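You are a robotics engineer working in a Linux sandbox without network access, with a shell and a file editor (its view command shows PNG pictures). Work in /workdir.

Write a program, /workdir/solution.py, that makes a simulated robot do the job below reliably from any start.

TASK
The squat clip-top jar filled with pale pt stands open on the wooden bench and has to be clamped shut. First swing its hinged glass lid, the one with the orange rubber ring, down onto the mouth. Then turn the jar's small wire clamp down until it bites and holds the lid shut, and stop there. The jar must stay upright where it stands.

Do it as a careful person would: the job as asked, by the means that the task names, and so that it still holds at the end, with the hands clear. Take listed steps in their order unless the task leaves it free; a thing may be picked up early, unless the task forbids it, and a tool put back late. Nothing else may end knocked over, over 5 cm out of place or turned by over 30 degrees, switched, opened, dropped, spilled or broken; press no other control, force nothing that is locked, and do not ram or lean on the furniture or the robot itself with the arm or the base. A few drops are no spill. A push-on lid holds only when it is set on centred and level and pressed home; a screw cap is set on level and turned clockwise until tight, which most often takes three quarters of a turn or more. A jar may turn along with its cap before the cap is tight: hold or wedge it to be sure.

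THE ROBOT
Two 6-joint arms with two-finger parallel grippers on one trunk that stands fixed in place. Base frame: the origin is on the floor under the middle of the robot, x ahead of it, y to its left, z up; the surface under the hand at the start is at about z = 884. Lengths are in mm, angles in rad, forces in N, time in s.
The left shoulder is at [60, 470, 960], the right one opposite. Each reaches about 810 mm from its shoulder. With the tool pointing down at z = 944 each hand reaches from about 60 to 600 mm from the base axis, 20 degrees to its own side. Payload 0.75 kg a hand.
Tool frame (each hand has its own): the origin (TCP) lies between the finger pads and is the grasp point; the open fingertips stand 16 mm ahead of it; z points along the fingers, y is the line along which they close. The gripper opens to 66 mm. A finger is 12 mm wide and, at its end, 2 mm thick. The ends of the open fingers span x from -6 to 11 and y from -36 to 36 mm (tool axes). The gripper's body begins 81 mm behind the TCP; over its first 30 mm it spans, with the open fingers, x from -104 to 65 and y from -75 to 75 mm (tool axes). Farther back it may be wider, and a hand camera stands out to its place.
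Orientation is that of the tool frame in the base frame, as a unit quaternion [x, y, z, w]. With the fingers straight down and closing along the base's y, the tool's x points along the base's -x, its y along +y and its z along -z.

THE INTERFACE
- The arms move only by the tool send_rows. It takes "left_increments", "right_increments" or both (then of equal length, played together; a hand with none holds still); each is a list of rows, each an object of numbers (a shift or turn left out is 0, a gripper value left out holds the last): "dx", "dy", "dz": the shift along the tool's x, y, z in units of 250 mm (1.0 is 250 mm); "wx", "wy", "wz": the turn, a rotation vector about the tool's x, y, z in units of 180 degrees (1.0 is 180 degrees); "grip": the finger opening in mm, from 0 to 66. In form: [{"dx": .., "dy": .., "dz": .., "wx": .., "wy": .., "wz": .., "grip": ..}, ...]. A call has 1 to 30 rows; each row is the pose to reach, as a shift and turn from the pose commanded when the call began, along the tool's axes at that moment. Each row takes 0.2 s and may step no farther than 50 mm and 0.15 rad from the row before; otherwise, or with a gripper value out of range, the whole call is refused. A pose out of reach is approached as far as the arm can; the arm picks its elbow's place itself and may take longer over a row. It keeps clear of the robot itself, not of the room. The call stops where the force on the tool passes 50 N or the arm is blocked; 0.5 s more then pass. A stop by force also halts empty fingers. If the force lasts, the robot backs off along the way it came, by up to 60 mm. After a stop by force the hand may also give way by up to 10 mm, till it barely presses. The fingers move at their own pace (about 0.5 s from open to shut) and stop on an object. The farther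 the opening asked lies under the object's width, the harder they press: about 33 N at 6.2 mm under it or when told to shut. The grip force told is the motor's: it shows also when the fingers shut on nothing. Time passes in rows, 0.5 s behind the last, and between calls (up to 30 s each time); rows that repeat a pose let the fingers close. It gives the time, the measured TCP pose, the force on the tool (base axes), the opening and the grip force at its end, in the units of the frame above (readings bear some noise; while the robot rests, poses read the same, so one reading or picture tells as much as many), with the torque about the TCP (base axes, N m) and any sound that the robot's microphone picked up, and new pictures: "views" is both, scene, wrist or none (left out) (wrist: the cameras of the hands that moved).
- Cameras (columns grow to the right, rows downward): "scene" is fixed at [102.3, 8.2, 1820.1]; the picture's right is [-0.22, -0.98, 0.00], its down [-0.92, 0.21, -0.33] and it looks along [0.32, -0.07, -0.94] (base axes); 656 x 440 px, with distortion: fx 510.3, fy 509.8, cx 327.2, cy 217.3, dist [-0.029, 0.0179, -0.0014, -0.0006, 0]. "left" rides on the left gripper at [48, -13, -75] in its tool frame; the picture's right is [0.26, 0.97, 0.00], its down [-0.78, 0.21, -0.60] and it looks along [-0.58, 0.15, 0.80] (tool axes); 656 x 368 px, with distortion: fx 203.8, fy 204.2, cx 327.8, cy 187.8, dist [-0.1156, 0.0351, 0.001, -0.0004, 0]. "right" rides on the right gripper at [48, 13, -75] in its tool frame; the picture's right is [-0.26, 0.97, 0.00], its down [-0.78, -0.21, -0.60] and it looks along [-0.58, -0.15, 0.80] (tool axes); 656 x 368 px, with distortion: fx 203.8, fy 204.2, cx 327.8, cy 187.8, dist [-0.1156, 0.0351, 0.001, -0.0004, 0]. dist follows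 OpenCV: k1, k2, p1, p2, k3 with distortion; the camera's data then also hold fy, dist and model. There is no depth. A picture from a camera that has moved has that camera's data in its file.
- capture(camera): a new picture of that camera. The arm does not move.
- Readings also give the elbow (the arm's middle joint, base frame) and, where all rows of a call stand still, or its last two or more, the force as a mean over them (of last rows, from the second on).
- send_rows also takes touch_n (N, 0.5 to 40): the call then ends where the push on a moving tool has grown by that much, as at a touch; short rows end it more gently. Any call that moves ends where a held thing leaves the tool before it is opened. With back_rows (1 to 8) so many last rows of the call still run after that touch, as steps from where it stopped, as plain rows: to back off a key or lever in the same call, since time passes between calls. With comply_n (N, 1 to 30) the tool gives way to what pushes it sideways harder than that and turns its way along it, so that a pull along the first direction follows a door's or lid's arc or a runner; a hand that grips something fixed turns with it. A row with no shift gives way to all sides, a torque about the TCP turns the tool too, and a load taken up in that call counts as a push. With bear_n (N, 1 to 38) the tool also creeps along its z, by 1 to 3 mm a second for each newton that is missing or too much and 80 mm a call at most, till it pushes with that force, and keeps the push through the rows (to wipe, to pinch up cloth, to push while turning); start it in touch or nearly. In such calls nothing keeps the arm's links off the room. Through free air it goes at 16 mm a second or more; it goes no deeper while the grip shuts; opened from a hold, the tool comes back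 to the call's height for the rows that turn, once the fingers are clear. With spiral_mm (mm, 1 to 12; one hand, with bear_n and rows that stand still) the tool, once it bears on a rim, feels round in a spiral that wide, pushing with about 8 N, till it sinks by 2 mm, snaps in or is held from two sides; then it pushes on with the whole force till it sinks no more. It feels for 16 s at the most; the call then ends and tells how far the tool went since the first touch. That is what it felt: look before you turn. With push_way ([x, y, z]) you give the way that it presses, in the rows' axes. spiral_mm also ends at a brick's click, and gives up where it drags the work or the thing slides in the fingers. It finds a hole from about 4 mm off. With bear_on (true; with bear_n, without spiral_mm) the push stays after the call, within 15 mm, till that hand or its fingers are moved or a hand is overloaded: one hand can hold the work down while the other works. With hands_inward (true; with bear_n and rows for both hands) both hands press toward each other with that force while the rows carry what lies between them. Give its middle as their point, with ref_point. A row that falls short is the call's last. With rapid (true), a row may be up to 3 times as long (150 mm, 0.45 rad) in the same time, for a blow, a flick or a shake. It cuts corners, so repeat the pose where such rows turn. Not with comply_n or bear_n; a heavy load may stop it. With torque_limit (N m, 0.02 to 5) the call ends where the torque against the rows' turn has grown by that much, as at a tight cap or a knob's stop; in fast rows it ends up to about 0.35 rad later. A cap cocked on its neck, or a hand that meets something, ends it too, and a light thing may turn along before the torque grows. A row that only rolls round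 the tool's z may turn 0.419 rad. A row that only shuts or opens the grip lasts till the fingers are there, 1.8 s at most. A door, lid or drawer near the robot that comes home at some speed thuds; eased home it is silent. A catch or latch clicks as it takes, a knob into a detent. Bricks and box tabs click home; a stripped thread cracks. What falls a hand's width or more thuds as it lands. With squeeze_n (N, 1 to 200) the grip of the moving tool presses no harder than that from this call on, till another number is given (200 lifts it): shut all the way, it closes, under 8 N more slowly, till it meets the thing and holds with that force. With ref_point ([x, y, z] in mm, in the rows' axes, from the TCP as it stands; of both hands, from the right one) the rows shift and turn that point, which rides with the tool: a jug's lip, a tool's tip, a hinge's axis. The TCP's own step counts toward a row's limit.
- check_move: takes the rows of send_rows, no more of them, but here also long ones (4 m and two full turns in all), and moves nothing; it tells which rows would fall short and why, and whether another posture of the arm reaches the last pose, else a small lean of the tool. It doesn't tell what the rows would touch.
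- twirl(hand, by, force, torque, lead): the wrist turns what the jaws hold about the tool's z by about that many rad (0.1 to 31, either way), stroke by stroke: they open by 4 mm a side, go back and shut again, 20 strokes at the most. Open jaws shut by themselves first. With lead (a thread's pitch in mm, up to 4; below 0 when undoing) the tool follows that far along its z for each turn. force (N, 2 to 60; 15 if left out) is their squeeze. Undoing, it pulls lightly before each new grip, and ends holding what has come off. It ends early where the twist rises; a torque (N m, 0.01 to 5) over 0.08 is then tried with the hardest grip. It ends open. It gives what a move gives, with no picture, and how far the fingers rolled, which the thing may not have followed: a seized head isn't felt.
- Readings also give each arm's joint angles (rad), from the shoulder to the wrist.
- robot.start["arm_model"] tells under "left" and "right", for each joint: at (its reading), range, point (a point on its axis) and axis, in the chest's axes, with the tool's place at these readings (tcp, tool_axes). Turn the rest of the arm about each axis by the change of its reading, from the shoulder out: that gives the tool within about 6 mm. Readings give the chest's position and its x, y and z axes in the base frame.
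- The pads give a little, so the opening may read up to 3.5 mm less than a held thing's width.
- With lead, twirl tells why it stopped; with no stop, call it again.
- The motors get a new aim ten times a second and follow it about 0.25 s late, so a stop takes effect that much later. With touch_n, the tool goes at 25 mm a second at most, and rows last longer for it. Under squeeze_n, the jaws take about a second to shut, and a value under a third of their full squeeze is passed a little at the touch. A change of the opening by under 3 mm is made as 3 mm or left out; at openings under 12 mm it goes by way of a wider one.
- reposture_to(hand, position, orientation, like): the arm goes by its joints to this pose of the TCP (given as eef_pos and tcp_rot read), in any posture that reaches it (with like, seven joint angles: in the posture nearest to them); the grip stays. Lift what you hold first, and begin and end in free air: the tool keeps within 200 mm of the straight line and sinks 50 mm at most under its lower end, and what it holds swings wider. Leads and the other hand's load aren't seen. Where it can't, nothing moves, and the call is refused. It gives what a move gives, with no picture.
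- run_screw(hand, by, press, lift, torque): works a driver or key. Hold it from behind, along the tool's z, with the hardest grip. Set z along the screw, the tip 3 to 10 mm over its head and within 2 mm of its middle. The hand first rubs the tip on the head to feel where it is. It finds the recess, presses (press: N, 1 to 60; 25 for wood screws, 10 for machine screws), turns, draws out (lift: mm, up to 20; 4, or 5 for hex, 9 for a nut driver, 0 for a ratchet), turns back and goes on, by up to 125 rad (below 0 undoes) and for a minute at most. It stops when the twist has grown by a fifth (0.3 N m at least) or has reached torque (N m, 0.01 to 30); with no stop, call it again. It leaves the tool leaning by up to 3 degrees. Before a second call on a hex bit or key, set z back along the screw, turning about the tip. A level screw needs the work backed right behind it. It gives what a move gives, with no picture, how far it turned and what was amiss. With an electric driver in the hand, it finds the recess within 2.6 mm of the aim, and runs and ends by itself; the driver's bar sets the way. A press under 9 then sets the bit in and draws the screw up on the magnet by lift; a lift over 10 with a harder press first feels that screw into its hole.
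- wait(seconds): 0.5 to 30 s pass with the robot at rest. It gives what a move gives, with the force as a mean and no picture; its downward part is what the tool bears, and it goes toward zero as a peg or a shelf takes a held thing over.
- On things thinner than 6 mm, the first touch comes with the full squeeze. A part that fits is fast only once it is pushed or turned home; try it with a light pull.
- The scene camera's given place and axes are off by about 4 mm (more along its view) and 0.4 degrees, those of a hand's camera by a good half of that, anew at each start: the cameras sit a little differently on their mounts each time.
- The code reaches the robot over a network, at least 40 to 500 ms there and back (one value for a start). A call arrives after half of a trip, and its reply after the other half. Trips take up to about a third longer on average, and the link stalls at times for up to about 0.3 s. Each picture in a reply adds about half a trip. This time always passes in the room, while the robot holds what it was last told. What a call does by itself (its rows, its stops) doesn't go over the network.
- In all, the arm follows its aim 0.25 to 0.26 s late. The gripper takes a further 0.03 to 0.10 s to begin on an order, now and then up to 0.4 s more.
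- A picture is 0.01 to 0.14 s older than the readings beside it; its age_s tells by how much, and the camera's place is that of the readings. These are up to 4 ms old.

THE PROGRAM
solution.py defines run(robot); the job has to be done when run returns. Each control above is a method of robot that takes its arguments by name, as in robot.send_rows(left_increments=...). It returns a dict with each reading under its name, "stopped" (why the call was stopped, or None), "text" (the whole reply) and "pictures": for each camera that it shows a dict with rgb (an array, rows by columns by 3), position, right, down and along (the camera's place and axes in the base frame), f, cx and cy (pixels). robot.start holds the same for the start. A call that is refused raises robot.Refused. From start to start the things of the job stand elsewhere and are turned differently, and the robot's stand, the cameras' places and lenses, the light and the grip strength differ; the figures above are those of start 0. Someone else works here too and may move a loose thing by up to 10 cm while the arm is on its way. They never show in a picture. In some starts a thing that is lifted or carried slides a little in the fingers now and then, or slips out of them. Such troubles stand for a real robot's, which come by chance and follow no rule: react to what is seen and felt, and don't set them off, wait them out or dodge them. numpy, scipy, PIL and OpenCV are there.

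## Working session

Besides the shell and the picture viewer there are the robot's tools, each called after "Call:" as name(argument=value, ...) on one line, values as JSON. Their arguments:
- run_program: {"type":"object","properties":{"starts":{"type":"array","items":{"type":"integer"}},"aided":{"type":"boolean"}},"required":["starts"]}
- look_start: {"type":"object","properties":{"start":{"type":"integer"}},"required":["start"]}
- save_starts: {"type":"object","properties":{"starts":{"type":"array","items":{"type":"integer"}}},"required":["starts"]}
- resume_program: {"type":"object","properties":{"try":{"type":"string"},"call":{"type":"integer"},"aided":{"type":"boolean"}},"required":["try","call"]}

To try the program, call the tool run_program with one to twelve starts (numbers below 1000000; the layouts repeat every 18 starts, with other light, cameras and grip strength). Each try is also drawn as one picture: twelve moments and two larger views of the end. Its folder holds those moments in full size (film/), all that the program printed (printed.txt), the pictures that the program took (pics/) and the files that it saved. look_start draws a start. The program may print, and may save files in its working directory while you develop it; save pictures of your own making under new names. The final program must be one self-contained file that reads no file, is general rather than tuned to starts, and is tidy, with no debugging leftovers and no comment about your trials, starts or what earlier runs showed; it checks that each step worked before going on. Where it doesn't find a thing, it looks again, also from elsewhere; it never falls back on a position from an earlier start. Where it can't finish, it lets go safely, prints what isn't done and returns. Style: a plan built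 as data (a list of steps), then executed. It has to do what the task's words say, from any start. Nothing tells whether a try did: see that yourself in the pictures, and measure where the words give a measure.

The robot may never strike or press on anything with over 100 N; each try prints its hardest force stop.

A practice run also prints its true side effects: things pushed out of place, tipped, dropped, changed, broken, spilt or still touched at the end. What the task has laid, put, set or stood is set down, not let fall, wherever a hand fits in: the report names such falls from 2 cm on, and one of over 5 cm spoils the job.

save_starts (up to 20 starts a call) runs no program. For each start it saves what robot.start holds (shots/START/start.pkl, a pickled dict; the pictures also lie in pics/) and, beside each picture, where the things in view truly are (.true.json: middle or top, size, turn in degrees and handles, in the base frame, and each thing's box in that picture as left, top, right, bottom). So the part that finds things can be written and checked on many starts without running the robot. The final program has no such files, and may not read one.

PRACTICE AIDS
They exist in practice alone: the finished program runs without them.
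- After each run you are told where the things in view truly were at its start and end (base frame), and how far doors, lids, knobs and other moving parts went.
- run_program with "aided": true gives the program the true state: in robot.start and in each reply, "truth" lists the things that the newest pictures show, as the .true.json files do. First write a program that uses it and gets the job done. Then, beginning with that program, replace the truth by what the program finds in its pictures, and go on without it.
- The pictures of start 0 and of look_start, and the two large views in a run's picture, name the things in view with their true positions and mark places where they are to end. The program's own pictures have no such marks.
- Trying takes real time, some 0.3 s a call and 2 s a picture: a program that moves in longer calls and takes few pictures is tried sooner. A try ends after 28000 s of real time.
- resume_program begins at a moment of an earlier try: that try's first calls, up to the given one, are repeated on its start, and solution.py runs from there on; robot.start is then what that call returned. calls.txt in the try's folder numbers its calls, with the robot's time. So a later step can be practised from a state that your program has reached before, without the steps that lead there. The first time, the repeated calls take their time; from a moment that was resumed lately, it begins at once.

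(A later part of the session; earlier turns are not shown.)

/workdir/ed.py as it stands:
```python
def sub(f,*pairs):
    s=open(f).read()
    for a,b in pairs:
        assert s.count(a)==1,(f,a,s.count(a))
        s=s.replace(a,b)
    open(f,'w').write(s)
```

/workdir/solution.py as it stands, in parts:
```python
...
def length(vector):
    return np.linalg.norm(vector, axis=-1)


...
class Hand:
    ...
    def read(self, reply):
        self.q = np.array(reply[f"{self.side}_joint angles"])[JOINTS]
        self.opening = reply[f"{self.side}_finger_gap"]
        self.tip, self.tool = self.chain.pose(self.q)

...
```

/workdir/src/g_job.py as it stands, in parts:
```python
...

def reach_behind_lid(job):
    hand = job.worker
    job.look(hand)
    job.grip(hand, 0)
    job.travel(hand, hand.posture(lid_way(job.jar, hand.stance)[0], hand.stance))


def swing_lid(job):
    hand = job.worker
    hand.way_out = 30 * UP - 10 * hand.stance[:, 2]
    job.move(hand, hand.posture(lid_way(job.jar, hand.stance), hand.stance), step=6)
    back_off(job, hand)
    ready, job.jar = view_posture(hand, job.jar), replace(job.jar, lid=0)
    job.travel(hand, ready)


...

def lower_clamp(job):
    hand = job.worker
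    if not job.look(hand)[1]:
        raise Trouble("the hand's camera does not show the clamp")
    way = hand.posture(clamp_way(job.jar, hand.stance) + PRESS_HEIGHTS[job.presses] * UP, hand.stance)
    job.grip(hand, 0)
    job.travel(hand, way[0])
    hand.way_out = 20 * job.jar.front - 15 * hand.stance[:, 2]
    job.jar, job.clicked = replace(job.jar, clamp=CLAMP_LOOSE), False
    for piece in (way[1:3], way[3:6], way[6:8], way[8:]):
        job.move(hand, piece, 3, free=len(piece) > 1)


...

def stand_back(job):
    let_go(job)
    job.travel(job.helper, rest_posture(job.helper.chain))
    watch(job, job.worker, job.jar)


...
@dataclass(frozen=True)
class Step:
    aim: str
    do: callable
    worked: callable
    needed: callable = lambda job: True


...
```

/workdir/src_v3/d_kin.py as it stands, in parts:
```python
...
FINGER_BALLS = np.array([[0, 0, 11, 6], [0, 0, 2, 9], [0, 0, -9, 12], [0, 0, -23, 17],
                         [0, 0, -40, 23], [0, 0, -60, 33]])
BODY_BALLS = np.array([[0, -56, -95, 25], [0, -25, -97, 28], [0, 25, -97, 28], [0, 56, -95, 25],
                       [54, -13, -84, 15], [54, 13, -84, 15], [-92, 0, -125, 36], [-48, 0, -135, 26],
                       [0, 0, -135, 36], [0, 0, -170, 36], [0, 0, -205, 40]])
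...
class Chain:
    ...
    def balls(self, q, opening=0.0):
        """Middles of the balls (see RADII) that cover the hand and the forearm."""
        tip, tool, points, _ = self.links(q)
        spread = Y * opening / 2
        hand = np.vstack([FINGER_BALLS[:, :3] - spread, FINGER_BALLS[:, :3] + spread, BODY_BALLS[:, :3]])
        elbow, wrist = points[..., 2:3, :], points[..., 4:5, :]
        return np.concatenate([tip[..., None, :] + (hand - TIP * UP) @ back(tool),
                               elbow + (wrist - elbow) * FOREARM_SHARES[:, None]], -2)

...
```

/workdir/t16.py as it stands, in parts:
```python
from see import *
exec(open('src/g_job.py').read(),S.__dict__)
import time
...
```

Call:
run_program(starts=[37,49,50,51,52,53,54,57,59,65], aided=true)

```text
start 37: the program ran to its end; ended at 298 s after 122 calls; force stops 0; side effects: none; picture: runs/033_start37/film.png
truly, at the start (base frame, mm): clip jar lid middle [429.0, -6.0, 995.0], turned to 125.0 degrees (shut 0.0, open 125.0); clip jar clamp middle [569.0, -69.0, 940.0], turned to 80.0 degrees (shut 0.0, open 80.0); tomato middle [415.0, -315.0, 898.0], turned -121.0 degrees; pork pate clip jar middle [506.0, -40.0, 913.0], turned 66.0 degrees; juice bottle middle [568.0, 600.0, 983.0], turned -157.0 degrees; tomato middle [480.0, -292.0, 899.0], turned -91.0 degrees; tomato middle [428.0, -388.0, 898.0], turned 10.0 degrees; crown cap middle [565.0, 346.0, 878.0], turned -173.0 degrees; tomato middle [493.0, -360.0, 899.0], turned 176.0 degrees; crown capper ram middle [715.0, 466.0, 1200.0], slid to -0.0 (shut 0.0, open 42.0); crown cap middle [569.0, 309.0, 878.0], turned -173.0 degrees; tomato middle [545.0, -314.0, 900.0], turned 17.0 degrees; crown cap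 dish middle [585.0, 330.0, 880.0], turned -173.0 degrees; crown cap middle [601.0, 350.0, 878.0], turned -173.0 degrees; crown cap middle [606.0, 313.0, 878.0], turned -173.0 degrees; tomato middle [422.0, -458.0, 900.0], turned -169.0 degrees
truly, at the end (base frame, mm): clip jar lid middle [505.0, -41.0, 964.0], turned to -0.0 degrees (shut 0.0, open 125.0); clip jar clamp middle [553.0, -60.0, 922.0], turned to -0.0 degrees (shut 0.0, open 80.0); tomato middle [415.0, -315.0, 898.0], turned -121.0 degrees; tomato middle [428.0, -388.0, 898.0], turned 10.0 degrees; tomato middle [422.0, -458.0, 900.0], turned -169.0 degrees; tomato middle [480.0, -292.0, 899.0], turned -91.0 degrees; tomato middle [493.0, -360.0, 899.0], turned 176.0 degrees; tomato middle [484.0, -428.0, 900.0], turned -51.0 degrees; tomato tray middle [488.0, -427.0, 896.0], turned -83.0 degrees; tomato middle [488.0, -497.0, 899.0], turned 122.0 degrees; tomato middle [545.0, -314.0, 900.0], turned 17.0 degrees; tomato middle [467.0, -563.0, 899.0], turned 122.0 degrees; tomato middle [557.0, -413.0, 900.0], turned 58.0 degrees; tomato middle [556.0, -486.0, 901.0], turned -167.0 degrees; crown cap middle [565.0, 346.0, 878.0], turned -173.0 degrees; crown cap middle [569.0, 309.0, 878.0], turned -173.0 degrees
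truly, parts that move: clip jar lid turns from 0 (shut) to 125 (open) degrees: 125 at the start, -0 to 125 on the way, -0 at the end; clip jar clamp turns from 0 (shut) to 80 (open) degrees: 80 at the start, -0 to 80 on the way, -0 at the end; crown capper ram slides from 0 (shut) to 42 (open) mm: -0 at the start, -0 to -0 on the way, -0 at the end; walnut cracker lever turns from 0 (shut) to 77 (open) degrees: -0 at the start, -0 to -0 on the way, -0 at the end; cherry stoner plunger slides from 0 (shut) to 58 (open) mm: -0 at the start, -0 to -0 on the way, -0 at the end; tomato mill crank turns from 0 (shut) to 360 (open) degrees: -0 at the start, -0 to -0 on the way, -0 at the end
Letting go, could not press the clamp until it bites: its check failed.
Done: the lid is shut and the clamp has clicked home.

start 49: the program ran to its end; ended at 144 s after 68 calls; force stops 0; side effects: none; picture: runs/033_start49/film.png
truly, at the start (base frame, mm): clip jar lid middle [490.0, 50.0, 1002.0], turned to 125.0 degrees (shut 0.0, open 125.0); clip jar clamp middle [483.0, -103.0, 947.0], turned to 80.0 degrees (shut 0.0, open 80.0); pork pate clip jar middle [486.0, -34.0, 921.0], turned -3.0 degrees
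truly, at the end (base frame, mm): clip jar lid middle [488.0, -33.0, 972.0], turned to -0.0 degrees (shut 0.0, open 125.0); clip jar clamp middle [485.0, -85.0, 930.0], turned to -0.0 degrees (shut 0.0, open 80.0); tomato middle [468.0, -545.0, 905.0], turned -131.0 degrees; tomato middle [537.0, -534.0, 907.0], turned -102.0 degrees; tomato middle [468.0, -619.0, 906.0], turned 0.0 degrees; tomato middle [538.0, -603.0, 906.0], turned 166.0 degrees
truly, parts that move: clip jar lid turns from 0 (shut) to 125 (open) degrees: 125 at the start, -0 to 125 on the way, -0 at the end; clip jar clamp turns from 0 (shut) to 80 (open) degrees: 80 at the start, -0 to 80 on the way, -0 at the end; cherry stoner plunger slides from 0 (shut) to 58 (open) mm: -0 at the start, -0 to -0 on the way, -0 at the end
Done: the lid is shut and the clamp has clicked home.

start 50: the program ran to its end; ended at 131 s after 68 calls; force stops 0; side effects: none; picture: runs/033_start50/film.png
truly, at the start (base frame, mm): clip jar lid middle [520.0, 119.0, 1008.0], turned to 125.0 degrees (shut 0.0, open 125.0); clip jar clamp middle [380.0, 57.0, 952.0], turned to 80.0 degrees (shut 0.0, open 80.0); tomato middle [368.0, -483.0, 912.0], turned -171.0 degrees; tomato middle [376.0, -413.0, 911.0], turned 8.0 degrees; tomato middle [431.0, -455.0, 912.0], turned -53.0 degrees; tomato middle [433.0, -524.0, 912.0], turned 120.0 degrees; tomato middle [365.0, -340.0, 911.0], turned -123.0 degrees; tomato middle [410.0, -589.0, 912.0], turned 120.0 degrees; tomato tray middle [435.0, -454.0, 909.0], turned -85.0 degrees; tomato middle [442.0, -387.0, 911.0], turned 175.0 degrees; pork pate clip jar middle [444.0, 85.0, 926.0], turned -66.0 degrees; tomato middle [430.0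, -319.0, 912.0], turned -93.0 degrees; tomato middle [501.0, -515.0, 913.0], turned -168.0 degrees; tomato middle [504.0, -441.0, 912.0], turned 57.0 degrees; tomato middle [495.0, -343.0, 912.0], turned 16.0 degrees; tomato middle [517.0, -582.0, 912.0], turned 166.0 degrees
truly, at the end (base frame, mm): clip jar lid middle [445.0, 83.0, 977.0], turned to -0.0 degrees (shut 0.0, open 125.0); clip jar clamp middle [398.0, 62.0, 935.0], turned to -0.0 degrees (shut 0.0, open 80.0); tomato middle [365.0, -340.0, 911.0], turned -123.0 degrees; tomato middle [376.0, -413.0, 911.0], turned 8.0 degrees; tomato middle [430.0, -319.0, 912.0], turned -93.0 degrees; tomato middle [368.0, -483.0, 912.0], turned -171.0 degrees; tomato middle [442.0, -387.0, 911.0], turned 175.0 degrees; tomato middle [431.0, -455.0, 912.0], turned -53.0 degrees; tomato tray middle [435.0, -454.0, 909.0], turned -85.0 degrees; tomato middle [495.0, -343.0, 912.0], turned 16.0 degrees; tomato middle [433.0, -524.0, 912.0], turned 120.0 degrees; tomato middle [504.0, -441.0, 912.0], turned 57.0 degrees; crown cap middle [533.0, 316.0, 890.0], turned -175.0 degrees; crown cap middle [536.0, 280.0, 890.0], turned -175.0 degrees; tomato middle [410.0, -589.0, 912.0], turned 120.0 degrees; tomato middle [501.0, -515.0, 913.0], turned -168.0 degrees
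truly, parts that move: clip jar lid turns from 0 (shut) to 125 (open) degrees: 125 at the start, -0 to 125 on the way, -0 at the end; clip jar clamp turns from 0 (shut) to 80 (open) degrees: 80 at the start, -0 to 80 on the way, -0 at the end; cherry stoner plunger slides from 0 (shut) to 58 (open) mm: -0 at the start, -0 to -0 on the way, -0 at the end; crown capper ram slides from 0 (shut) to 42 (open) mm: -0 at the start, -0 to -0 on the way, -0 at the end; walnut cracker lever turns from 0 (shut) to 77 (open) degrees: -0 at the start, -0 to -0 on the way, -0 at the end
Done: the lid is shut and the clamp has clicked home.

start 51: the program ran to its end; ended at 126 s after 68 calls; force stops 0; side effects: none; picture: runs/033_start51/film.png
truly, at the start (base frame, mm): clip jar lid middle [523.0, -18.0, 998.0], turned to 125.0 degrees (shut 0.0, open 125.0); clip jar clamp middle [374.0, 20.0, 943.0], turned to 80.0 degrees (shut 0.0, open 80.0); pork pate clip jar middle [442.0, 3.0, 916.0], turned -104.0 degrees; tomato middle [449.0, -168.0, 901.0], turned -122.0 degrees; tomato middle [462.0, -242.0, 901.0], turned 9.0 degrees; tomato middle [515.0, -146.0, 902.0], turned -92.0 degrees; tomato middle [455.0, -312.0, 902.0], turned -170.0 degrees; tomato middle [527.0, -214.0, 901.0], turned 176.0 degrees; tomato middle [518.0, -282.0, 903.0], turned -52.0 degrees; tomato middle [580.0, -169.0, 902.0], turned 17.0 degrees; tomato tray middle [521.0, -281.0, 899.0], turned -84.0 degrees; tomato middle [520.0, -351.0, 902.0], turned 121.0 degrees; tomato middle [590.0, -268.0, 902.0], turned 58.0 degrees
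truly, at the end (base frame, mm): clip jar lid middle [443.0, 5.0, 967.0], turned to -0.0 degrees (shut 0.0, open 125.0); clip jar clamp middle [394.0, 18.0, 925.0], turned to -0.0 degrees (shut 0.0, open 80.0); tomato middle [455.0, -312.0, 902.0], turned -170.0 degrees; tomato middle [462.0, -242.0, 901.0], turned 9.0 degrees; tomato middle [498.0, -417.0, 902.0], turned 121.0 degrees; tomato middle [520.0, -351.0, 902.0], turned 121.0 degrees; tomato middle [518.0, -282.0, 903.0], turned -52.0 degrees; tomato middle [449.0, -168.0, 901.0], turned -122.0 degrees; tomato tray middle [521.0, -281.0, 899.0], turned -84.0 degrees; tomato middle [527.0, -214.0, 901.0], turned 176.0 degrees; tomato middle [589.0, -341.0, 903.0], turned -167.0 degrees; tomato middle [515.0, -146.0, 902.0], turned -92.0 degrees; tomato middle [590.0, -268.0, 902.0], turned 58.0 degrees; tomato middle [605.0, -408.0, 902.0], turned 167.0 degrees; tomato middle [580.0, -169.0, 902.0], turned 17.0 degrees; wiping cloth middle [550.0, -550.0, 876.0], its own corners [[624.0, -441.0, 874.0], [447.0, -460.0, 874.0], [463.0, -658.0, 874.0], [660.0, -635.0, 874.0]], 97% lying open
truly, parts that move: clip jar lid turns from 0 (shut) to 125 (open) degrees: 125 at the start, -0 to 125 on the way, -0 at the end; clip jar clamp turns from 0 (shut) to 80 (open) degrees: 80 at the start, -0 to 80 on the way, -0 at the end; tomato mill crank turns from 0 (shut) to 360 (open) degrees: -0 at the start, -0 to -0 on the way, -0 at the end
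Done: the lid is shut and the clamp has clicked home.

start 52: the program ran to its end; ended at 152 s after 69 calls; force stops 0; side effects: none; picture: runs/033_start52/film.png
truly, at the start (base frame, mm): clip jar lid middle [353.0, -113.0, 997.0], turned to 125.0 degrees (shut 0.0, open 125.0); clip jar clamp middle [467.0, -10.0, 941.0], turned to 80.0 degrees (shut 0.0, open 80.0); pork pate clip jar middle [416.0, -57.0, 915.0], turned 132.0 degrees; tomato middle [349.0, -393.0, 900.0], turned -124.0 degrees; tomato middle [415.0, -374.0, 901.0], turned -95.0 degrees; tomato middle [479.0, -400.0, 901.0], turned 14.0 degrees; tomato middle [424.0, -442.0, 900.0], turned 173.0 degrees; tomato middle [358.0, -467.0, 900.0], turned 7.0 degrees; kernel bowl middle [587.0, -269.0, 895.0], turned -177.0 degrees; crown cap middle [539.0, 221.0, 879.0], turned -177.0 degrees; crown cap middle [537.0, 258.0, 879.0], turned -177.0 degrees; crown cap dish middle [556.0, 240.0, 882.0], turned -177.0 degrees; crown cap middle [576.0, 223.0, 879.0], turned -177.0 degrees; crown cap middle [574.0, 260.0, 879.0], turned -177.0 degrees; tomato middle [412.0, -510.0, 901.0], turned -54.0 degrees; cherry stoner plunger middle [709.0, 119.0, 1128.0], slid to -0.0 (shut 0.0, open 58.0)
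truly, at the end (base frame, mm): clip jar lid middle [416.0, -54.0, 966.0], turned to -0.0 degrees (shut 0.0, open 125.0); clip jar clamp middle [455.0, -20.0, 924.0], turned to -0.0 degrees (shut 0.0, open 80.0); tomato middle [349.0, -393.0, 900.0], turned -124.0 degrees; tomato middle [415.0, -374.0, 901.0], turned -95.0 degrees; tomato middle [358.0, -467.0, 900.0], turned 7.0 degrees; tomato middle [424.0, -442.0, 900.0], turned 173.0 degrees; tomato middle [348.0, -537.0, 901.0], turned -173.0 degrees; tomato middle [479.0, -400.0, 901.0], turned 14.0 degrees; tomato middle [412.0, -510.0, 901.0], turned -54.0 degrees; tomato tray middle [415.0, -509.0, 898.0], turned -87.0 degrees; tomato middle [485.0, -499.0, 901.0], turned 55.0 degrees; juice bottle middle [555.0, 511.0, 985.0], turned -161.0 degrees; tomato middle [411.0, -579.0, 901.0], turned 118.0 degrees; crown cap middle [537.0, 258.0, 879.0], turned -177.0 degrees; tomato middle [480.0, -572.0, 902.0], turned -170.0 degrees; crown cap middle [539.0, 221.0, 879.0], turned -177.0 degrees
truly, parts that move: clip jar lid turns from 0 (shut) to 125 (open) degrees: 125 at the start, -0 to 125 on the way, -0 at the end; clip jar clamp turns from 0 (shut) to 80 (open) degrees: 80 at the start, 0 to 80 on the way, -0 at the end; cherry stoner plunger slides from 0 (shut) to 58 (open) mm: -0 at the start, -0 to -0 on the way, -0 at the end; walnut cracker lever turns from 0 (shut) to 77 (open) degrees: -0 at the start, -0 to -0 on the way, -0 at the end
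Done: the lid is shut and the clamp has clicked home.

start 53: the program ran to its end; ended at 159 s after 71 calls; force stops 0; side effects: none; picture: runs/033_start53/film.png
truly, at the start (base frame, mm): clip jar lid middle [504.0, -51.0, 1007.0], turned to 125.0 degrees (shut 0.0, open 125.0); clip jar clamp middle [562.0, 91.0, 952.0], turned to 80.0 degrees (shut 0.0, open 80.0); tomato middle [400.0, -298.0, 910.0], turned -127.0 degrees; tomato middle [468.0, -282.0, 911.0], turned -97.0 degrees; pork pate clip jar middle [536.0, 26.0, 925.0], turned 158.0 degrees; tomato middle [406.0, -373.0, 910.0], turned 4.0 degrees; tomato middle [474.0, -351.0, 910.0], turned 171.0 degrees; tomato middle [530.0, -311.0, 911.0], turned 12.0 degrees; tomato middle [394.0, -442.0, 911.0], turned -175.0 degrees; tomato middle [459.0, -418.0, 911.0], turned -57.0 degrees
truly, at the end (base frame, mm): clip jar lid middle [535.0, 23.0, 976.0], turned to -0.0 degrees (shut 0.0, open 125.0); clip jar clamp middle [554.0, 71.0, 934.0], turned to -0.0 degrees (shut 0.0, open 80.0); tomato middle [406.0, -373.0, 910.0], turned 4.0 degrees; tomato middle [400.0, -298.0, 910.0], turned -127.0 degrees; tomato middle [394.0, -442.0, 911.0], turned -175.0 degrees; tomato middle [459.0, -418.0, 911.0], turned -57.0 degrees; tomato middle [474.0, -351.0, 910.0], turned 171.0 degrees; tomato middle [468.0, -282.0, 911.0], turned -97.0 degrees; tomato tray middle [463.0, -417.0, 908.0], turned -89.0 degrees; tomato middle [456.0, -487.0, 911.0], turned 116.0 degrees; tomato middle [428.0, -550.0, 911.0], turned 116.0 degrees; tomato middle [530.0, -311.0, 911.0], turned 12.0 degrees; tomato middle [532.0, -410.0, 911.0], turned 53.0 degrees; tomato middle [525.0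, -482.0, 912.0], turned -172.0 degrees; tomato middle [535.0, -551.0, 911.0], turned 162.0 degrees; crown cap middle [614.0, 344.0, 889.0], turned -179.0 degrees
truly, parts that move: clip jar lid turns from 0 (shut) to 125 (open) degrees: 125 at the start, -0 to 125 on the way, -0 at the end; clip jar clamp turns from 0 (shut) to 80 (open) degrees: 80 at the start, -0 to 80 on the way, -0 at the end; cherry stoner plunger slides from 0 (shut) to 58 (open) mm: -0 at the start, -0 to -0 on the way, -0 at the end; walnut cracker lever turns from 0 (shut) to 77 (open) degrees: -0 at the start, -0 to -0 on the way, -0 at the end
Done: the lid is shut and the clamp has clicked home.

start 54: the program ran to its end; ended at 149 s after 67 calls; force stops 0; side effects: none; picture: runs/033_start54/film.png
truly, at the start (base frame, mm): clip jar lid middle [465.0, -146.0, 1008.0], turned to 125.0 degrees (shut 0.0, open 125.0); clip jar clamp middle [375.0, -22.0, 953.0], turned to 80.0 degrees (shut 0.0, open 80.0); tomato middle [358.0, -619.0, 912.0], turned 117.0 degrees; tomato middle [322.0, -511.0, 912.0], turned -174.0 degrees; juice bottle middle [555.0, 531.0, 996.0], turned -162.0 degrees; tomato middle [384.0, -555.0, 912.0], turned 117.0 degrees; wiping cloth middle [400.0, -755.0, 886.0], its own corners [[481.0, -652.0, 884.0], [303.0, -658.0, 884.0], [305.0, -856.0, 884.0], [503.0, -848.0, 884.0]], 97% lying open; tomato middle [465.0, -617.0, 912.0], turned 163.0 degrees; tomato middle [453.0, -549.0, 913.0], turned -171.0 degrees; tomato middle [333.0, -441.0, 911.0], turned 5.0 degrees; tomato tray middle [390.0, -485.0, 909.0], turned -88.0 degrees; tomato middle [460.0, -476.0, 912.0], turned 54.0 degrees; crown cap middle [530.0,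 279.0, 891.0], turned -178.0 degrees; crown capper ram middle [690.0, 386.0, 1213.0], slid to -0.0 (shut 0.0, open 42.0); tomato middle [401.0, -418.0, 911.0], turned 172.0 degrees; tomato middle [326.0, -367.0, 911.0], turned -126.0 degrees
truly, at the end (base frame, mm): clip jar lid middle [417.0, -79.0, 977.0], turned to -0.0 degrees (shut 0.0, open 125.0); clip jar clamp middle [387.0, -37.0, 935.0], turned to -0.0 degrees (shut 0.0, open 80.0); tomato middle [326.0, -367.0, 911.0], turned -126.0 degrees; tomato middle [333.0, -441.0, 911.0], turned 5.0 degrees; tomato middle [393.0, -350.0, 912.0], turned -96.0 degrees; tomato middle [401.0, -418.0, 911.0], turned 172.0 degrees; tomato middle [322.0, -511.0, 912.0], turned -174.0 degrees; tomato middle [386.0, -486.0, 913.0], turned -56.0 degrees; tomato middle [456.0, -378.0, 912.0], turned 12.0 degrees; tomato tray middle [390.0, -485.0, 909.0], turned -88.0 degrees; tomato middle [460.0, -476.0, 912.0], turned 54.0 degrees; tomato middle [384.0, -555.0, 912.0], turned 117.0 degrees; tomato middle [453.0, -549.0, 913.0], turned -171.0 degrees; crown cap middle [530.0, 279.0, 891.0], turned -178.0 degrees; tomato middle [358.0, -619.0, 912.0], turned 117.0 degrees; pork pate clip jar middle [417.0, -79.0, 926.0], turned -144.0 degrees
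truly, parts that move: clip jar lid turns from 0 (shut) to 125 (open) degrees: 125 at the start, -0 to 125 on the way, -0 at the end; clip jar clamp turns from 0 (shut) to 80 (open) degrees: 80 at the start, -0 to 80 on the way, -0 at the end; crown capper ram slides from 0 (shut) to 42 (open) mm: -0 at the start, -0 to -0 on the way, -0 at the end; cherry stoner plunger slides from 0 (shut) to 58 (open) mm: -0 at the start, -0 to -0 on the way, -0 at the end; tomato mill crank turns from 0 (shut) to 360 (open) degrees: -0 at the start, -0 to -0 on the way, -0 at the end; walnut cracker lever turns from 0 (shut) to 77 (open) degrees: -0 at the start, -0 to -0 on the way, -0 at the end
Done: the lid is shut and the clamp has clicked home.

start 57: the program ran to its end; ended at 136 s after 70 calls; force stops 0; side effects: none; picture: runs/033_start57/film.png
truly, at the start (base frame, mm): clip jar lid middle [461.0, -94.0, 1012.0], turned to 125.0 degrees (shut 0.0, open 125.0); clip jar clamp middle [441.0, 59.0, 957.0], turned to 80.0 degrees (shut 0.0, open 80.0); wiping cloth middle [392.0, -594.0, 891.0], its own corners [[483.0, -499.0, 888.0], [305.0, -488.0, 888.0], [288.0, -686.0, 889.0], [486.0, -697.0, 889.0]], 97% lying open; tomato middle [363.0, -454.0, 916.0], turned 111.0 degrees; pork pate clip jar middle [450.0, -10.0, 930.0], turned -172.0 degrees; tomato middle [470.0, -463.0, 916.0], turned 157.0 degrees; tomato middle [396.0, -393.0, 916.0], turned 111.0 degrees; tomato middle [338.0, -343.0, 916.0], turned -180.0 degrees; tomato middle [465.0, -394.0, 918.0], turned -177.0 degrees; tomato middle [405.0, -325.0, 917.0], turned -61.0 degrees; tomato middle [356.0, -201.0, 915.0], turned -131.0 degrees; tomato tray middle [409.0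, -324.0, 913.0], turned -94.0 degrees; tomato middle [425.0, -190.0, 916.0], turned -102.0 degrees
truly, at the end (base frame, mm): clip jar lid middle [453.0, -10.0, 981.0], turned to -0.0 degrees (shut 0.0, open 125.0); clip jar clamp middle [445.0, 41.0, 939.0], turned to -0.0 degrees (shut 0.0, open 80.0); tomato middle [338.0, -343.0, 916.0], turned -180.0 degrees; tomato middle [356.0, -275.0, 915.0], turned 0.0 degrees; tomato middle [396.0, -393.0, 916.0], turned 111.0 degrees; tomato middle [405.0, -325.0, 917.0], turned -61.0 degrees; tomato middle [363.0, -454.0, 916.0], turned 111.0 degrees; tomato tray middle [409.0, -324.0, 913.0], turned -94.0 degrees; tomato middle [356.0, -201.0, 915.0], turned -131.0 degrees; tomato middle [426.0, -259.0, 915.0], turned 166.0 degrees; tomato middle [465.0, -394.0, 918.0], turned -177.0 degrees; tomato middle [479.0, -322.0, 916.0], turned 48.0 degrees; tomato middle [425.0, -190.0, 916.0], turned -102.0 degrees; tomato middle [470.0, -463.0, 916.0], turned 157.0 degrees; tomato middle [485.0, -224.0, 916.0], turned 7.0 degrees; wiping cloth middle [392.0, -594.0, 891.0], its own corners [[483.0, -499.0, 888.0], [305.0, -488.0, 888.0], [288.0, -686.0, 889.0], [486.0, -697.0, 889.0]], 97% lying open
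truly, parts that move: clip jar lid turns from 0 (shut) to 125 (open) degrees: 125 at the start, -0 to 125 on the way, -0 at the end; clip jar clamp turns from 0 (shut) to 80 (open) degrees: 80 at the start, -0 to 80 on the way, -0 at the end; tomato mill crank turns from 0 (shut) to 360 (open) degrees: -0 at the start, -0 to -0 on the way, -0 at the end
Done: the lid is shut and the clamp has clicked home.

start 59: the program ran to its end; ended at 128 s after 69 calls; force stops 0; side effects: none; picture: runs/033_start59/film.png
truly, at the start (base frame, mm): clip jar lid middle [480.0, -252.0, 998.0], turned to 125.0 degrees (shut 0.0, open 125.0); clip jar clamp middle [347.0, -175.0, 943.0], turned to 80.0 degrees (shut 0.0, open 80.0); tomato middle [338.0, -393.0, 901.0], turned -131.0 degrees; tomato middle [339.0, -468.0, 902.0], turned 0.0 degrees; tomato middle [406.0, -382.0, 903.0], turned -101.0 degrees; tomato middle [408.0, -451.0, 902.0], turned 167.0 degrees; tomato middle [322.0, -536.0, 903.0], turned -179.0 degrees; tomato middle [388.0, -517.0, 903.0], turned -61.0 degrees; tomato middle [467.0, -415.0, 903.0], turned 8.0 degrees; pork pate clip jar middle [408.0, -210.0, 916.0], turned -120.0 degrees; tomato tray middle [392.0, -516.0, 899.0], turned -93.0 degrees; juice bottle middle [644.0, 482.0, 986.0], turned -167.0 degrees; tomato middle [380.0, -585.0, 902.0], turned 112.0 degrees; tomato middle [462.0, -514.0, 903.0], turned 49.0 degrees; tomato middle [449.0, -586.0, 904.0], turned -176.0 degrees; tomato middle [348.0, -647.0, 902.0], turned 112.0 degrees
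truly, at the end (base frame, mm): clip jar lid middle [408.0, -210.0, 967.0], turned to -0.0 degrees (shut 0.0, open 125.0); clip jar clamp middle [363.0, -184.0, 925.0], turned to -0.0 degrees (shut 0.0, open 80.0); tomato middle [338.0, -393.0, 901.0], turned -131.0 degrees; tomato middle [406.0, -382.0, 903.0], turned -101.0 degrees; tomato middle [339.0, -468.0, 902.0], turned 0.0 degrees; tomato middle [408.0, -451.0, 902.0], turned 167.0 degrees; pork pate clip jar middle [408.0, -210.0, 916.0], turned -120.0 degrees; tomato middle [322.0, -536.0, 903.0], turned -179.0 degrees; tomato middle [467.0, -415.0, 903.0], turned 8.0 degrees; tomato middle [388.0, -517.0, 903.0], turned -61.0 degrees; tomato tray middle [392.0, -516.0, 899.0], turned -93.0 degrees; tomato middle [462.0, -514.0, 903.0], turned 49.0 degrees; tomato middle [380.0, -585.0, 902.0], turned 112.0 degrees; tomato middle [449.0, -586.0, 904.0], turned -176.0 degrees; tomato middle [348.0, -647.0, 902.0], turned 112.0 degrees; kernel bowl middle [588.0, -296.0, 897.0], turned 177.0 degrees
truly, parts that move: clip jar lid turns from 0 (shut) to 125 (open) degrees: 125 at the start, -0 to 125 on the way, -0 at the end; clip jar clamp turns from 0 (shut) to 80 (open) degrees: 80 at the start, -0 to 80 on the way, -0 at the end; cherry stoner plunger slides from 0 (shut) to 58 (open) mm: -0 at the start, -0 to -0 on the way, -0 at the end; tomato mill crank turns from 0 (shut) to 360 (open) degrees: -0 at the start, -0 to -0 on the way, -0 at the end
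Done: the lid is shut and the clamp has clicked home.

start 65: the program ran to its end; ended at 155 s after 67 calls; force stops 0; side effects: none; picture: runs/033_start65/film.png
truly, at the start (base frame, mm): clip jar lid middle [497.0, -52.0, 1012.0], turned to 125.0 degrees (shut 0.0, open 125.0); clip jar clamp middle [370.0, 35.0, 957.0], turned to 80.0 degrees (shut 0.0, open 80.0); pork pate clip jar middle [427.0, -4.0, 931.0], turned -124.0 degrees; tomato middle [448.0, -262.0, 915.0], turned -127.0 degrees; tomato middle [515.0, -246.0, 917.0], turned -97.0 degrees; tomato middle [454.0, -336.0, 916.0], turned 4.0 degrees; tomato middle [521.0, -315.0, 916.0], turned 171.0 degrees; tomato middle [441.0, -406.0, 917.0], turned -175.0 degrees; tomato middle [578.0, -275.0, 917.0], turned 11.0 degrees; tomato middle [506.0, -382.0, 917.0], turned -57.0 degrees; tomato tray middle [510.0, -381.0, 914.0], turned -89.0 degrees
truly, at the end (base frame, mm): clip jar lid middle [428.0, -4.0, 982.0], turned to -0.0 degrees (shut 0.0, open 125.0); clip jar clamp middle [385.0, 25.0, 940.0], turned to -0.0 degrees (shut 0.0, open 80.0); tomato middle [441.0, -406.0, 917.0], turned -175.0 degrees; tomato middle [454.0, -336.0, 916.0], turned 4.0 degrees; tomato middle [448.0, -262.0, 915.0], turned -127.0 degrees; tomato middle [506.0, -382.0, 917.0], turned -57.0 degrees; tomato middle [521.0, -315.0, 916.0], turned 171.0 degrees; tomato middle [502.0, -451.0, 917.0], turned 116.0 degrees; tomato tray middle [510.0, -381.0, 914.0], turned -89.0 degrees; tomato middle [515.0, -246.0, 917.0], turned -97.0 degrees; tomato middle [475.0, -514.0, 916.0], turned 116.0 degrees; tomato middle [579.0, -374.0, 917.0], turned 53.0 degrees; tomato middle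 [578.0, -275.0, 917.0], turned 11.0 degrees; tomato middle [571.0, -447.0, 918.0], turned -172.0 degrees; tomato middle [582.0, -515.0, 916.0], turned 162.0 degrees
truly, parts that move: clip jar lid turns from 0 (shut) to 125 (open) degrees: 125 at the start, -0 to 125 on the way, -0 at the end; clip jar clamp turns from 0 (shut) to 80 (open) degrees: 80 at the start, -0 to 80 on the way, -0 at the end; tomato mill crank turns from 0 (shut) to 360 (open) degrees: -0 at the start, -0 to -0 on the way, -0 at the end
Done: the lid is shut and the clamp has clicked home.
```

```bash
cd /workdir && python3 sm.py 033 | cut -c1-150; rm -rf src_v3; cp -r src src_v3; cat > fake.py <<'E'

_CASES={(416,-78):('face_lid',[60,-70]),(434,-44):('reach_behind_lid',[-30,80]),(450,-10):('face_jar',[-70,60]),(497,-35):('reach_over_lid',[20,-45]),(378,96):('take_bearings',[70,-70])}
_done=[]
def _faked(f):
    def g(job):
        f(job)
        if not _done:
            k=min(_CASES,key=lambda k:length(np.array(k)-job.jar.mouth[:2])); _done.append(_CASES[k])
        order=['find_jar','take_bearings','face_lid','reach_behind_lid','swing_lid','face_jar','reach_over_lid']
    return g
def _pre(f,name):
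    def g(job):
        if len(_done)==1 and _done[0][0]==name:
            job.jar=replace(job.jar,mouth=job.jar.mouth+[*_done[0][1],0]); _done.append(1); print('faked',_done[0])
        f(job)
    return g
PLAN=[replace(PLAN[0],do=_faked(PLAN[0].do))]+[replace(s,do=_pre(s.do,n)) for s,n in zip(PLAN[1:],['take_bearings','face_lid','reach_behind_lid','swing_lid','face_jar','reach_over_lid']+['']*9)]
E
cat src/[a-g]_*.py dbg.py fake.py > solution.py; python3 -c "import ast;ast.parse(open('/workdir/solution.py').read())"
```

```text
37 swi d0/0° low d1/0° c6.9 |RETRY| low d1/4° c6.9 click@pre ['-31'] end d1/3° off 38 12 lack 0 | s min 52 l:82,84,73,52,53,62 r:82,80,83,61,62,61,57,
49 swi d0/0° low d0/0° c20.6 click@pre ['-13'] end d2/0° off 18 17 lack 0 | s min 52 l:76,75,57 r:79,77,77,59,65,65,59,52
50 swi d0/0° low d2/0° c14.9 click@pre ['-25'] end d2/-1° off 14 15 lack 0 | s min 61 l:82,70,73 r:75,77,79,61,65,65,63,61
51 swi d0/0° low d1/0° c6.9 click@pre ['-25'] end d2/0° off 13 27 lack 0 | s min 14 l:76,76,77,57,65,67,59,53 r:76,65,64
52 swi d0/0° low d2/0° c6.9 click@pre ['-25'] end d3/0° off 20 20 lack 0 | s min 43 l:76,79,63,65,66,62 r:79,83,84,61,67
53 swi d0/0° low d1/0° c16.4 click@pre ['-31'] end d3/0° off 18 13 lack 2 | s min 56 l:77,68,70,66,69,69,65,56 r:76,73,62
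54 swi d0/0° low d0/0° c6 click@pre ['-13'] end d1/0° off 10 12 lack 0 | s min 51 l:83,81,82,62,72,72,65,64 r:81,82,67
57 swi d0/0° low d3/0° c6.4 click@pre ['-31'] end d3/0° off 19 23 lack 0 | s min 59 l:80,76,77,70,66,66,63,58 r:70,76,71
59 swi d0/0° low d0/0° c6.3 click@pre ['-25'] end d0/0° off 8 19 lack 0 | s min 62 l:78,81,80,63,72,72,72,61 r:79,69,71
65 swi d0/0° low d0/0° c6.2 click@pre ['-19'] end d1/0° off 8 13 lack 0 | s min 52 l:70,75,75,62,68,70,65,60 r:83,78,68
```

Call:
run_program(starts=[0,2,3,6,9], aided=true)

```text
start 0: the program ran to its end; ended at 182 s after 81 calls; force stops 0; side effects: none; picture: runs/034_start0/film.png
truly, at the start (base frame, mm): clip jar lid middle [465.0, -146.0, 1008.0], turned to 125.0 degrees (shut 0.0, open 125.0); clip jar clamp middle [375.0, -22.0, 953.0], turned to 80.0 degrees (shut 0.0, open 80.0); pork pate clip jar middle [416.0, -78.0, 926.0], turned -144.0 degrees; tomato middle [393.0, -350.0, 912.0], turned -96.0 degrees; tomato middle [326.0, -367.0, 911.0], turned -126.0 degrees; tomato middle [456.0, -378.0, 912.0], turned 12.0 degrees; tomato middle [401.0, -419.0, 911.0], turned 172.0 degrees; tomato middle [333.0, -442.0, 911.0], turned 5.0 degrees; kernel bowl middle [567.0, -249.0, 907.0], turned -178.0 degrees; crown cap middle [531.0, 242.0, 891.0], turned -178.0 degrees; tomato middle [386.0, -486.0, 913.0], turned -56.0 degrees; tomato tray middle [390.0, -485.0, 909.0], turned -88.0 degrees; tomato middle [322.0, -511.0, 912.0], turned -174.0 degrees; crown cap middle [530.0, 279.0, 891.0], turned -178.0 degrees; tomato middle [460.0, -477.0, 912.0], turned 54.0 degrees; crown cap dish middle [549.0, 261.0, 893.0], turned -178.0 degrees
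truly, at the end (base frame, mm): clip jar lid middle [417.0, -77.0, 977.0], turned to -0.0 degrees (shut 0.0, open 125.0); clip jar clamp middle [387.0, -35.0, 935.0], turned to -0.0 degrees (shut 0.0, open 80.0); tomato middle [326.0, -367.0, 911.0], turned -126.0 degrees; tomato middle [333.0, -442.0, 911.0], turned 5.0 degrees; tomato middle [393.0, -350.0, 912.0], turned -96.0 degrees; tomato middle [401.0, -419.0, 911.0], turned 172.0 degrees; tomato middle [322.0, -511.0, 912.0], turned -174.0 degrees; tomato middle [386.0, -486.0, 913.0], turned -56.0 degrees; tomato middle [456.0, -378.0, 912.0], turned 12.0 degrees; tomato tray middle [390.0, -485.0, 909.0], turned -88.0 degrees; tomato middle [460.0, -477.0, 912.0], turned 54.0 degrees; tomato middle [384.0, -555.0, 912.0], turned 117.0 degrees; tomato middle [453.0, -550.0, 913.0], turned -171.0 degrees; crown cap middle [530.0, 279.0, 891.0], turned -178.0 degrees; tomato middle [357.0, -619.0, 912.0], turned 117.0 degrees; juice bottle middle [555.0, 531.0, 996.0], turned -162.0 degrees
truly, parts that move: clip jar lid turns from 0 (shut) to 125 (open) degrees: 125 at the start, -0 to 125 on the way, -0 at the end; clip jar clamp turns from 0 (shut) to 80 (open) degrees: 80 at the start, -0 to 80 on the way, -0 at the end; cherry stoner plunger slides from 0 (shut) to 58 (open) mm: -0 at the start, -0 to -0 on the way, -0 at the end; tomato mill crank turns from 0 (shut) to 360 (open) degrees: -0 at the start, -0 to -0 on the way, -0 at the end; walnut cracker lever turns from 0 (shut) to 77 (open) degrees: -0 at the start, -0 to -0 on the way, -0 at the end
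faked ('face_lid', [60, -70])
Letting go, could not face the lid: its check failed.
Done: the lid is shut and the clamp has clicked home.

start 2: the program ran to its end; ended at 206 s after 92 calls; force stops 0; side effects: none; picture: runs/034_start2/film.png
truly, at the start (base frame, mm): clip jar lid middle [352.0, -64.0, 1010.0], turned to 125.0 degrees (shut 0.0, open 125.0); clip jar clamp middle [501.0, -27.0, 955.0], turned to 80.0 degrees (shut 0.0, open 80.0); pork pate clip jar middle [434.0, -44.0, 929.0], turned 104.0 degrees
truly, at the end (base frame, mm): clip jar lid middle [435.0, -41.0, 980.0], turned to -0.0 degrees (shut 0.0, open 125.0); clip jar clamp middle [485.0, -29.0, 938.0], turned to -0.0 degrees (shut 0.0, open 80.0); tomato middle [363.0, -642.0, 913.0], turned -134.0 degrees; tomato middle [431.0, -634.0, 915.0], turned -104.0 degrees; pork pate clip jar middle [435.0, -41.0, 929.0], turned 104.0 degrees
truly, parts that move: clip jar lid turns from 0 (shut) to 125 (open) degrees: 125 at the start, -0 to 125 on the way, -0 at the end; clip jar clamp turns from 0 (shut) to 80 (open) degrees: 80 at the start, -0 to 80 on the way, -0 at the end; crown capper ram slides from 0 (shut) to 42 (open) mm: -0 at the start, -0 to -0 on the way, -0 at the end; cherry stoner plunger slides from 0 (shut) to 58 (open) mm: -0 at the start, -0 to -0 on the way, -0 at the end
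faked ('reach_behind_lid', [-30, 80])
Letting go, could not reach behind the lid: its check failed.
Done: the lid is shut and the clamp has clicked home.

start 3: the program ran to its end; ended at 212 s after 90 calls; force stops 0; side effects: none; picture: runs/034_start3/film.png
truly, at the start (base frame, mm): clip jar lid middle [461.0, -93.0, 1012.0], turned to 125.0 degrees (shut 0.0, open 125.0); clip jar clamp middle [441.0, 59.0, 957.0], turned to 80.0 degrees (shut 0.0, open 80.0); tomato middle [363.0, -454.0, 916.0], turned 111.0 degrees; tomato middle [396.0, -393.0, 916.0], turned 111.0 degrees; tomato middle [338.0, -343.0, 916.0], turned -180.0 degrees; tomato middle [470.0, -463.0, 916.0], turned 157.0 degrees; tomato middle [405.0, -325.0, 917.0], turned -61.0 degrees; tomato middle [465.0, -394.0, 918.0], turned -177.0 degrees; wiping cloth middle [392.0, -594.0, 891.0], its own corners [[483.0, -499.0, 888.0], [305.0, -488.0, 888.0], [288.0, -685.0, 889.0], [486.0, -697.0, 889.0]], 97% lying open; tomato tray middle [409.0, -324.0, 913.0], turned -94.0 degrees; tomato middle [356.0, -275.0, 915.0], turned 0.0 degrees; tomato middle [479.0, -322.0, 916.0], turned 48.0 degrees; tomato middle [426.0, -259.0, 915.0], turned 166.0 degrees; pork pate clip jar middle [450.0, -10.0, 930.0], turned -172.0 degrees; tomato middle [356.0, -201.0, 915.0], turned -131.0 degrees; tomato middle [425.0, -190.0, 916.0], turned -102.0 degrees
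truly, at the end (base frame, mm): clip jar lid middle [451.0, -9.0, 981.0], turned to -0.0 degrees (shut 0.0, open 125.0); clip jar clamp middle [445.0, 42.0, 939.0], turned to -0.0 degrees (shut 0.0, open 80.0); tomato middle [338.0, -343.0, 916.0], turned -180.0 degrees; tomato middle [356.0, -275.0, 915.0], turned 0.0 degrees; tomato middle [396.0, -393.0, 916.0], turned 111.0 degrees; tomato middle [405.0, -325.0, 917.0], turned -61.0 degrees; tomato middle [363.0, -454.0, 916.0], turned 111.0 degrees; tomato tray middle [409.0, -324.0, 913.0], turned -94.0 degrees; tomato middle [356.0, -201.0, 915.0], turned -131.0 degrees; tomato middle [426.0, -259.0, 915.0], turned 166.0 degrees; tomato middle [465.0, -394.0, 918.0], turned -177.0 degrees; tomato middle [479.0, -322.0, 916.0], turned 48.0 degrees; tomato middle [425.0, -190.0, 916.0], turned -102.0 degrees; tomato middle [470.0, -463.0, 916.0], turned 157.0 degrees; tomato middle [485.0, -224.0, 916.0], turned 7.0 degrees; wiping cloth middle [392.0, -594.0, 891.0], its own corners [[483.0, -499.0, 888.0], [305.0, -488.0, 888.0], [288.0, -685.0, 889.0], [486.0, -697.0, 889.0]], 97% lying open
truly, parts that move: clip jar lid turns from 0 (shut) to 125 (open) degrees: 125 at the start, -0 to 125 on the way, -0 at the end; clip jar clamp turns from 0 (shut) to 80 (open) degrees: 80 at the start, -0 to 80 on the way, -0 at the end; tomato mill crank turns from 0 (shut) to 360 (open) degrees: -0 at the start, -0 to -0 on the way, -0 at the end; cherry stoner plunger slides from 0 (shut) to 58 (open) mm: -0 at the start, -0 to -0 on the way, -0 at the end
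faked ('face_jar', [-70, 60])
Letting go, could not face the jar: its check failed.
Done: the lid is shut and the clamp has clicked home.

start 6: the program ran to its end; ended at 176 s after 94 calls; force stops 0; side effects: none; picture: runs/034_start6/film.png
truly, at the start (base frame, mm): clip jar lid middle [560.0, -91.0, 1007.0], turned to 125.0 degrees (shut 0.0, open 125.0); clip jar clamp middle [445.0, 11.0, 952.0], turned to 80.0 degrees (shut 0.0, open 80.0); pork pate clip jar middle [497.0, -35.0, 926.0], turned -131.0 degrees; tomato middle [339.0, -505.0, 910.0], turned -131.0 degrees; tomato middle [407.0, -494.0, 912.0], turned -102.0 degrees; crown cap middle [603.0, 81.0, 890.0], turned 176.0 degrees; crown cap middle [605.0, 118.0, 890.0], turned 176.0 degrees; crown cap dish middle [623.0, 98.0, 892.0], turned 176.0 degrees; kernel bowl middle [590.0, -411.0, 906.0], turned 176.0 degrees; tomato middle [467.0, -528.0, 912.0], turned 7.0 degrees
truly, at the end (base frame, mm): clip jar lid middle [499.0, -37.0, 977.0], turned to -0.0 degrees (shut 0.0, open 125.0); clip jar clamp middle [460.0, -4.0, 935.0], turned to -0.0 degrees (shut 0.0, open 80.0); tomato middle [339.0, -505.0, 910.0], turned -131.0 degrees; tomato middle [407.0, -494.0, 912.0], turned -102.0 degrees; tomato middle [338.0, -580.0, 911.0], turned 0.0 degrees; tomato middle [408.0, -563.0, 911.0], turned 166.0 degrees; tomato middle [467.0, -528.0, 912.0], turned 7.0 degrees; tomato middle [320.0, -648.0, 912.0], turned -180.0 degrees; tomato middle [387.0, -629.0, 912.0], turned -61.0 degrees; tomato tray middle [391.0, -629.0, 909.0], turned -94.0 degrees; kernel bowl middle [590.0, -411.0, 906.0], turned 176.0 degrees; tomato middle [461.0, -627.0, 912.0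], turned 48.0 degrees; juice bottle middle [655.0, 366.0, 996.0], turned -168.0 degrees; tomato middle [378.0, -697.0, 912.0], turned 111.0 degrees
truly, parts that move: clip jar lid turns from 0 (shut) to 125 (open) degrees: 125 at the start, -0 to 125 on the way, -0 at the end; clip jar clamp turns from 0 (shut) to 80 (open) degrees: 80 at the start, -0 to 80 on the way, -0 at the end; cherry stoner plunger slides from 0 (shut) to 58 (open) mm: -0 at the start, -0 to -0 on the way, -0 at the end; crown capper ram slides from 0 (shut) to 42 (open) mm: -0 at the start, -0 to -0 on the way, -0 at the end; walnut cracker lever turns from 0 (shut) to 77 (open) degrees: -0 at the start, -0 to -0 on the way, -0 at the end
faked ('reach_over_lid', [20, -45])
Letting go, could not reach over the lid: its check failed.
Done: the lid is shut and the clamp has clicked home.

start 9: the program ran to its end; ended at 184 s after 77 calls; force stops 0; side effects: none; picture: runs/034_start9/film.png
truly, at the start (base frame, mm): clip jar lid middle [300.0, 65.0, 1005.0], turned to 125.0 degrees (shut 0.0, open 125.0); clip jar clamp middle [443.0, 121.0, 950.0], turned to 80.0 degrees (shut 0.0, open 80.0); tomato middle [409.0, -486.0, 908.0], turned 9.0 degrees; tomato middle [396.0, -413.0, 908.0], turned -121.0 degrees; tomato middle [403.0, -557.0, 910.0], turned -170.0 degrees; tomato middle [465.0, -527.0, 910.0], turned -51.0 degrees; tomato middle [475.0, -459.0, 909.0], turned 176.0 degrees; tomato middle [462.0, -391.0, 909.0], turned -92.0 degrees; pork pate clip jar middle [378.0, 96.0, 923.0], turned 111.0 degrees; tomato tray middle [469.0, -526.0, 906.0], turned -84.0 degrees; tomato middle [468.0, -596.0, 909.0], turned 121.0 degrees; tomato middle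 [527.0, -414.0, 910.0], turned 17.0 degrees; tomato middle [538.0, -512.0, 910.0], turned 58.0 degrees; tomato middle [447.0, -661.0, 909.0], turned 121.0 degrees; tomato middle [537.0, -585.0, 911.0], turned -167.0 degrees; crown cap middle [552.0, 246.0, 888.0], turned -174.0 degrees
truly, at the end (base frame, mm): clip jar lid middle [378.0, 97.0, 974.0], turned to -0.0 degrees (shut 0.0, open 125.0); clip jar clamp middle [426.0, 115.0, 932.0], turned to -0.0 degrees (shut 0.0, open 80.0); tomato middle [396.0, -413.0, 908.0], turned -121.0 degrees; tomato middle [462.0, -391.0, 909.0], turned -92.0 degrees; tomato middle [409.0, -486.0, 908.0], turned 9.0 degrees; tomato middle [475.0, -459.0, 909.0], turned 176.0 degrees; tomato middle [403.0, -557.0, 910.0], turned -170.0 degrees; pork pate clip jar middle [378.0, 97.0, 923.0], turned 111.0 degrees; tomato middle [527.0, -414.0, 910.0], turned 17.0 degrees; tomato middle [465.0, -527.0, 910.0], turned -51.0 degrees; juice bottle middle [557.0, 500.0, 993.0], turned -158.0 degrees; tomato tray middle [469.0, -526.0, 906.0], turned -84.0 degrees; tomato middle [538.0, -512.0, 910.0], turned 58.0 degrees; crown cap middle [552.0, 246.0, 888.0], turned -174.0 degrees; tomato middle [468.0, -596.0, 909.0], turned 121.0 degrees; crown cap middle [556.0, 210.0, 888.0], turned -174.0 degrees
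truly, parts that move: clip jar lid turns from 0 (shut) to 125 (open) degrees: 125 at the start, -0 to 125 on the way, -0 at the end; clip jar clamp turns from 0 (shut) to 80 (open) degrees: 80 at the start, -0 to 80 on the way, -0 at the end; cherry stoner plunger slides from 0 (shut) to 58 (open) mm: -0 at the start, -0 to -0 on the way, -0 at the end; crown capper ram slides from 0 (shut) to 42 (open) mm: -0 at the start, -0 to -0 on the way, -0 at the end; walnut cracker lever turns from 0 (shut) to 77 (open) degrees: -0 at the start, -0 to -0 on the way, -0 at the end
faked ('take_bearings', [70, -70])
Letting go, could not take bearings: its check failed.
Done: the lid is shut and the clamp has clicked home.
```

```bash
cd /workdir && export OMP_NUM_THREADS=1 OPENBLAS_NUM_THREADS=1 && python3 - <<'E'
from ed import sub
sub('src/d_kin.py',("""        spread = Y * opening / 2
        hand = np.vstack([FINGER_BALLS[:, :3] - spread, FINGER_BALLS[:, :3] + spread, BODY_BALLS[:, :3]])""",
"""        half = Y * opening / 2
        hand = np.vstack([FINGER_BALLS[:, :3] - half, FINGER_BALLS[:, :3] + half, BODY_BALLS[:, :3]])"""))
sub('src/g_job.py',
("""def reach_behind_lid(job):
""",'''def reach_behind_lid(job):
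    """Shut the fingers and bring them behind the open lid, without touching it yet."""
'''),
("""def swing_lid(job):
""",'''def swing_lid(job):
    """Push the lid over its hinge and follow it down to the mouth."""
'''),
("""def lower_clamp(job):
""",'''def lower_clamp(job):
    """Take a last look at the lever, then lead it down with the shut fingers until it resists."""
'''),
("""def stand_back(job):
""",'''def stand_back(job):
    """Take both hands off the jar and bring one to where it can look it over."""
'''),
("""class Step:
""",'''class Step:
    """What a step is for, how it is done, how to tell that it worked, and whether it is still needed."""
'''))
E
cat src/[a-g]_*.py > solution.py; wc -l solution.py; awk 'length>120{print FILENAME": "FNR": "length}' solution.py; python3 -m pyflakes solution.py 2>&1 | head -3; python3 - <<'E'
import re,collections
s=open('/workdir/solution.py').read()
names=set(re.findall(r'def (\w+)',s))|set(re.findall(r'\b([A-Z][A-Z_]+)\b',s))
print([n for n in names if len(re.findall(r'\b'+n+r'\b',s))<2]); print(re.findall(r'\n\n\n\n+.*',s), re.findall(r'.*(?:open\(|truth|pickle|trial|print\().*',s))
E
grep -n -B2 '^# ------\|^# How far' solution.py | head -40
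```

```text
1055 solution.py
python3.13: No module named pyflakes
['MORPH_BLACKHAT', 'MORPH_OPEN', 'TCP', 'MORPH_CLOSE', 'run', 'MORPH_ELLIPSE', 'MORPH_TOPHAT']
[] ['    def is_open(self):', 'def lid_open(job):', '            print("Done: the lid is shut and the clamp has clicked home.")', '        print(f"Letting go, {failure}.")', '    print(f"Not done: {failure}.")']
51-
52-
53:# ---------------------------------------------------------------------------- the jar
--
111-
112-
113:# ---------------------------------------------------------------------------- seeing the jar
--
305-
306-
307:# ---------------------------------------------------------------------------- the arms
--
399-
400-
401:# How far a command has to lie from each joint to move it down or up, before anything is learnt.
--
500-
501-
502:# ---------------------------------------------------------------------------- choosing the moves
--
680-
681-
682:# ---------------------------------------------------------------------------- the robot at work
--
783-
784-
785:# ---------------------------------------------------------------------------- the steps
```

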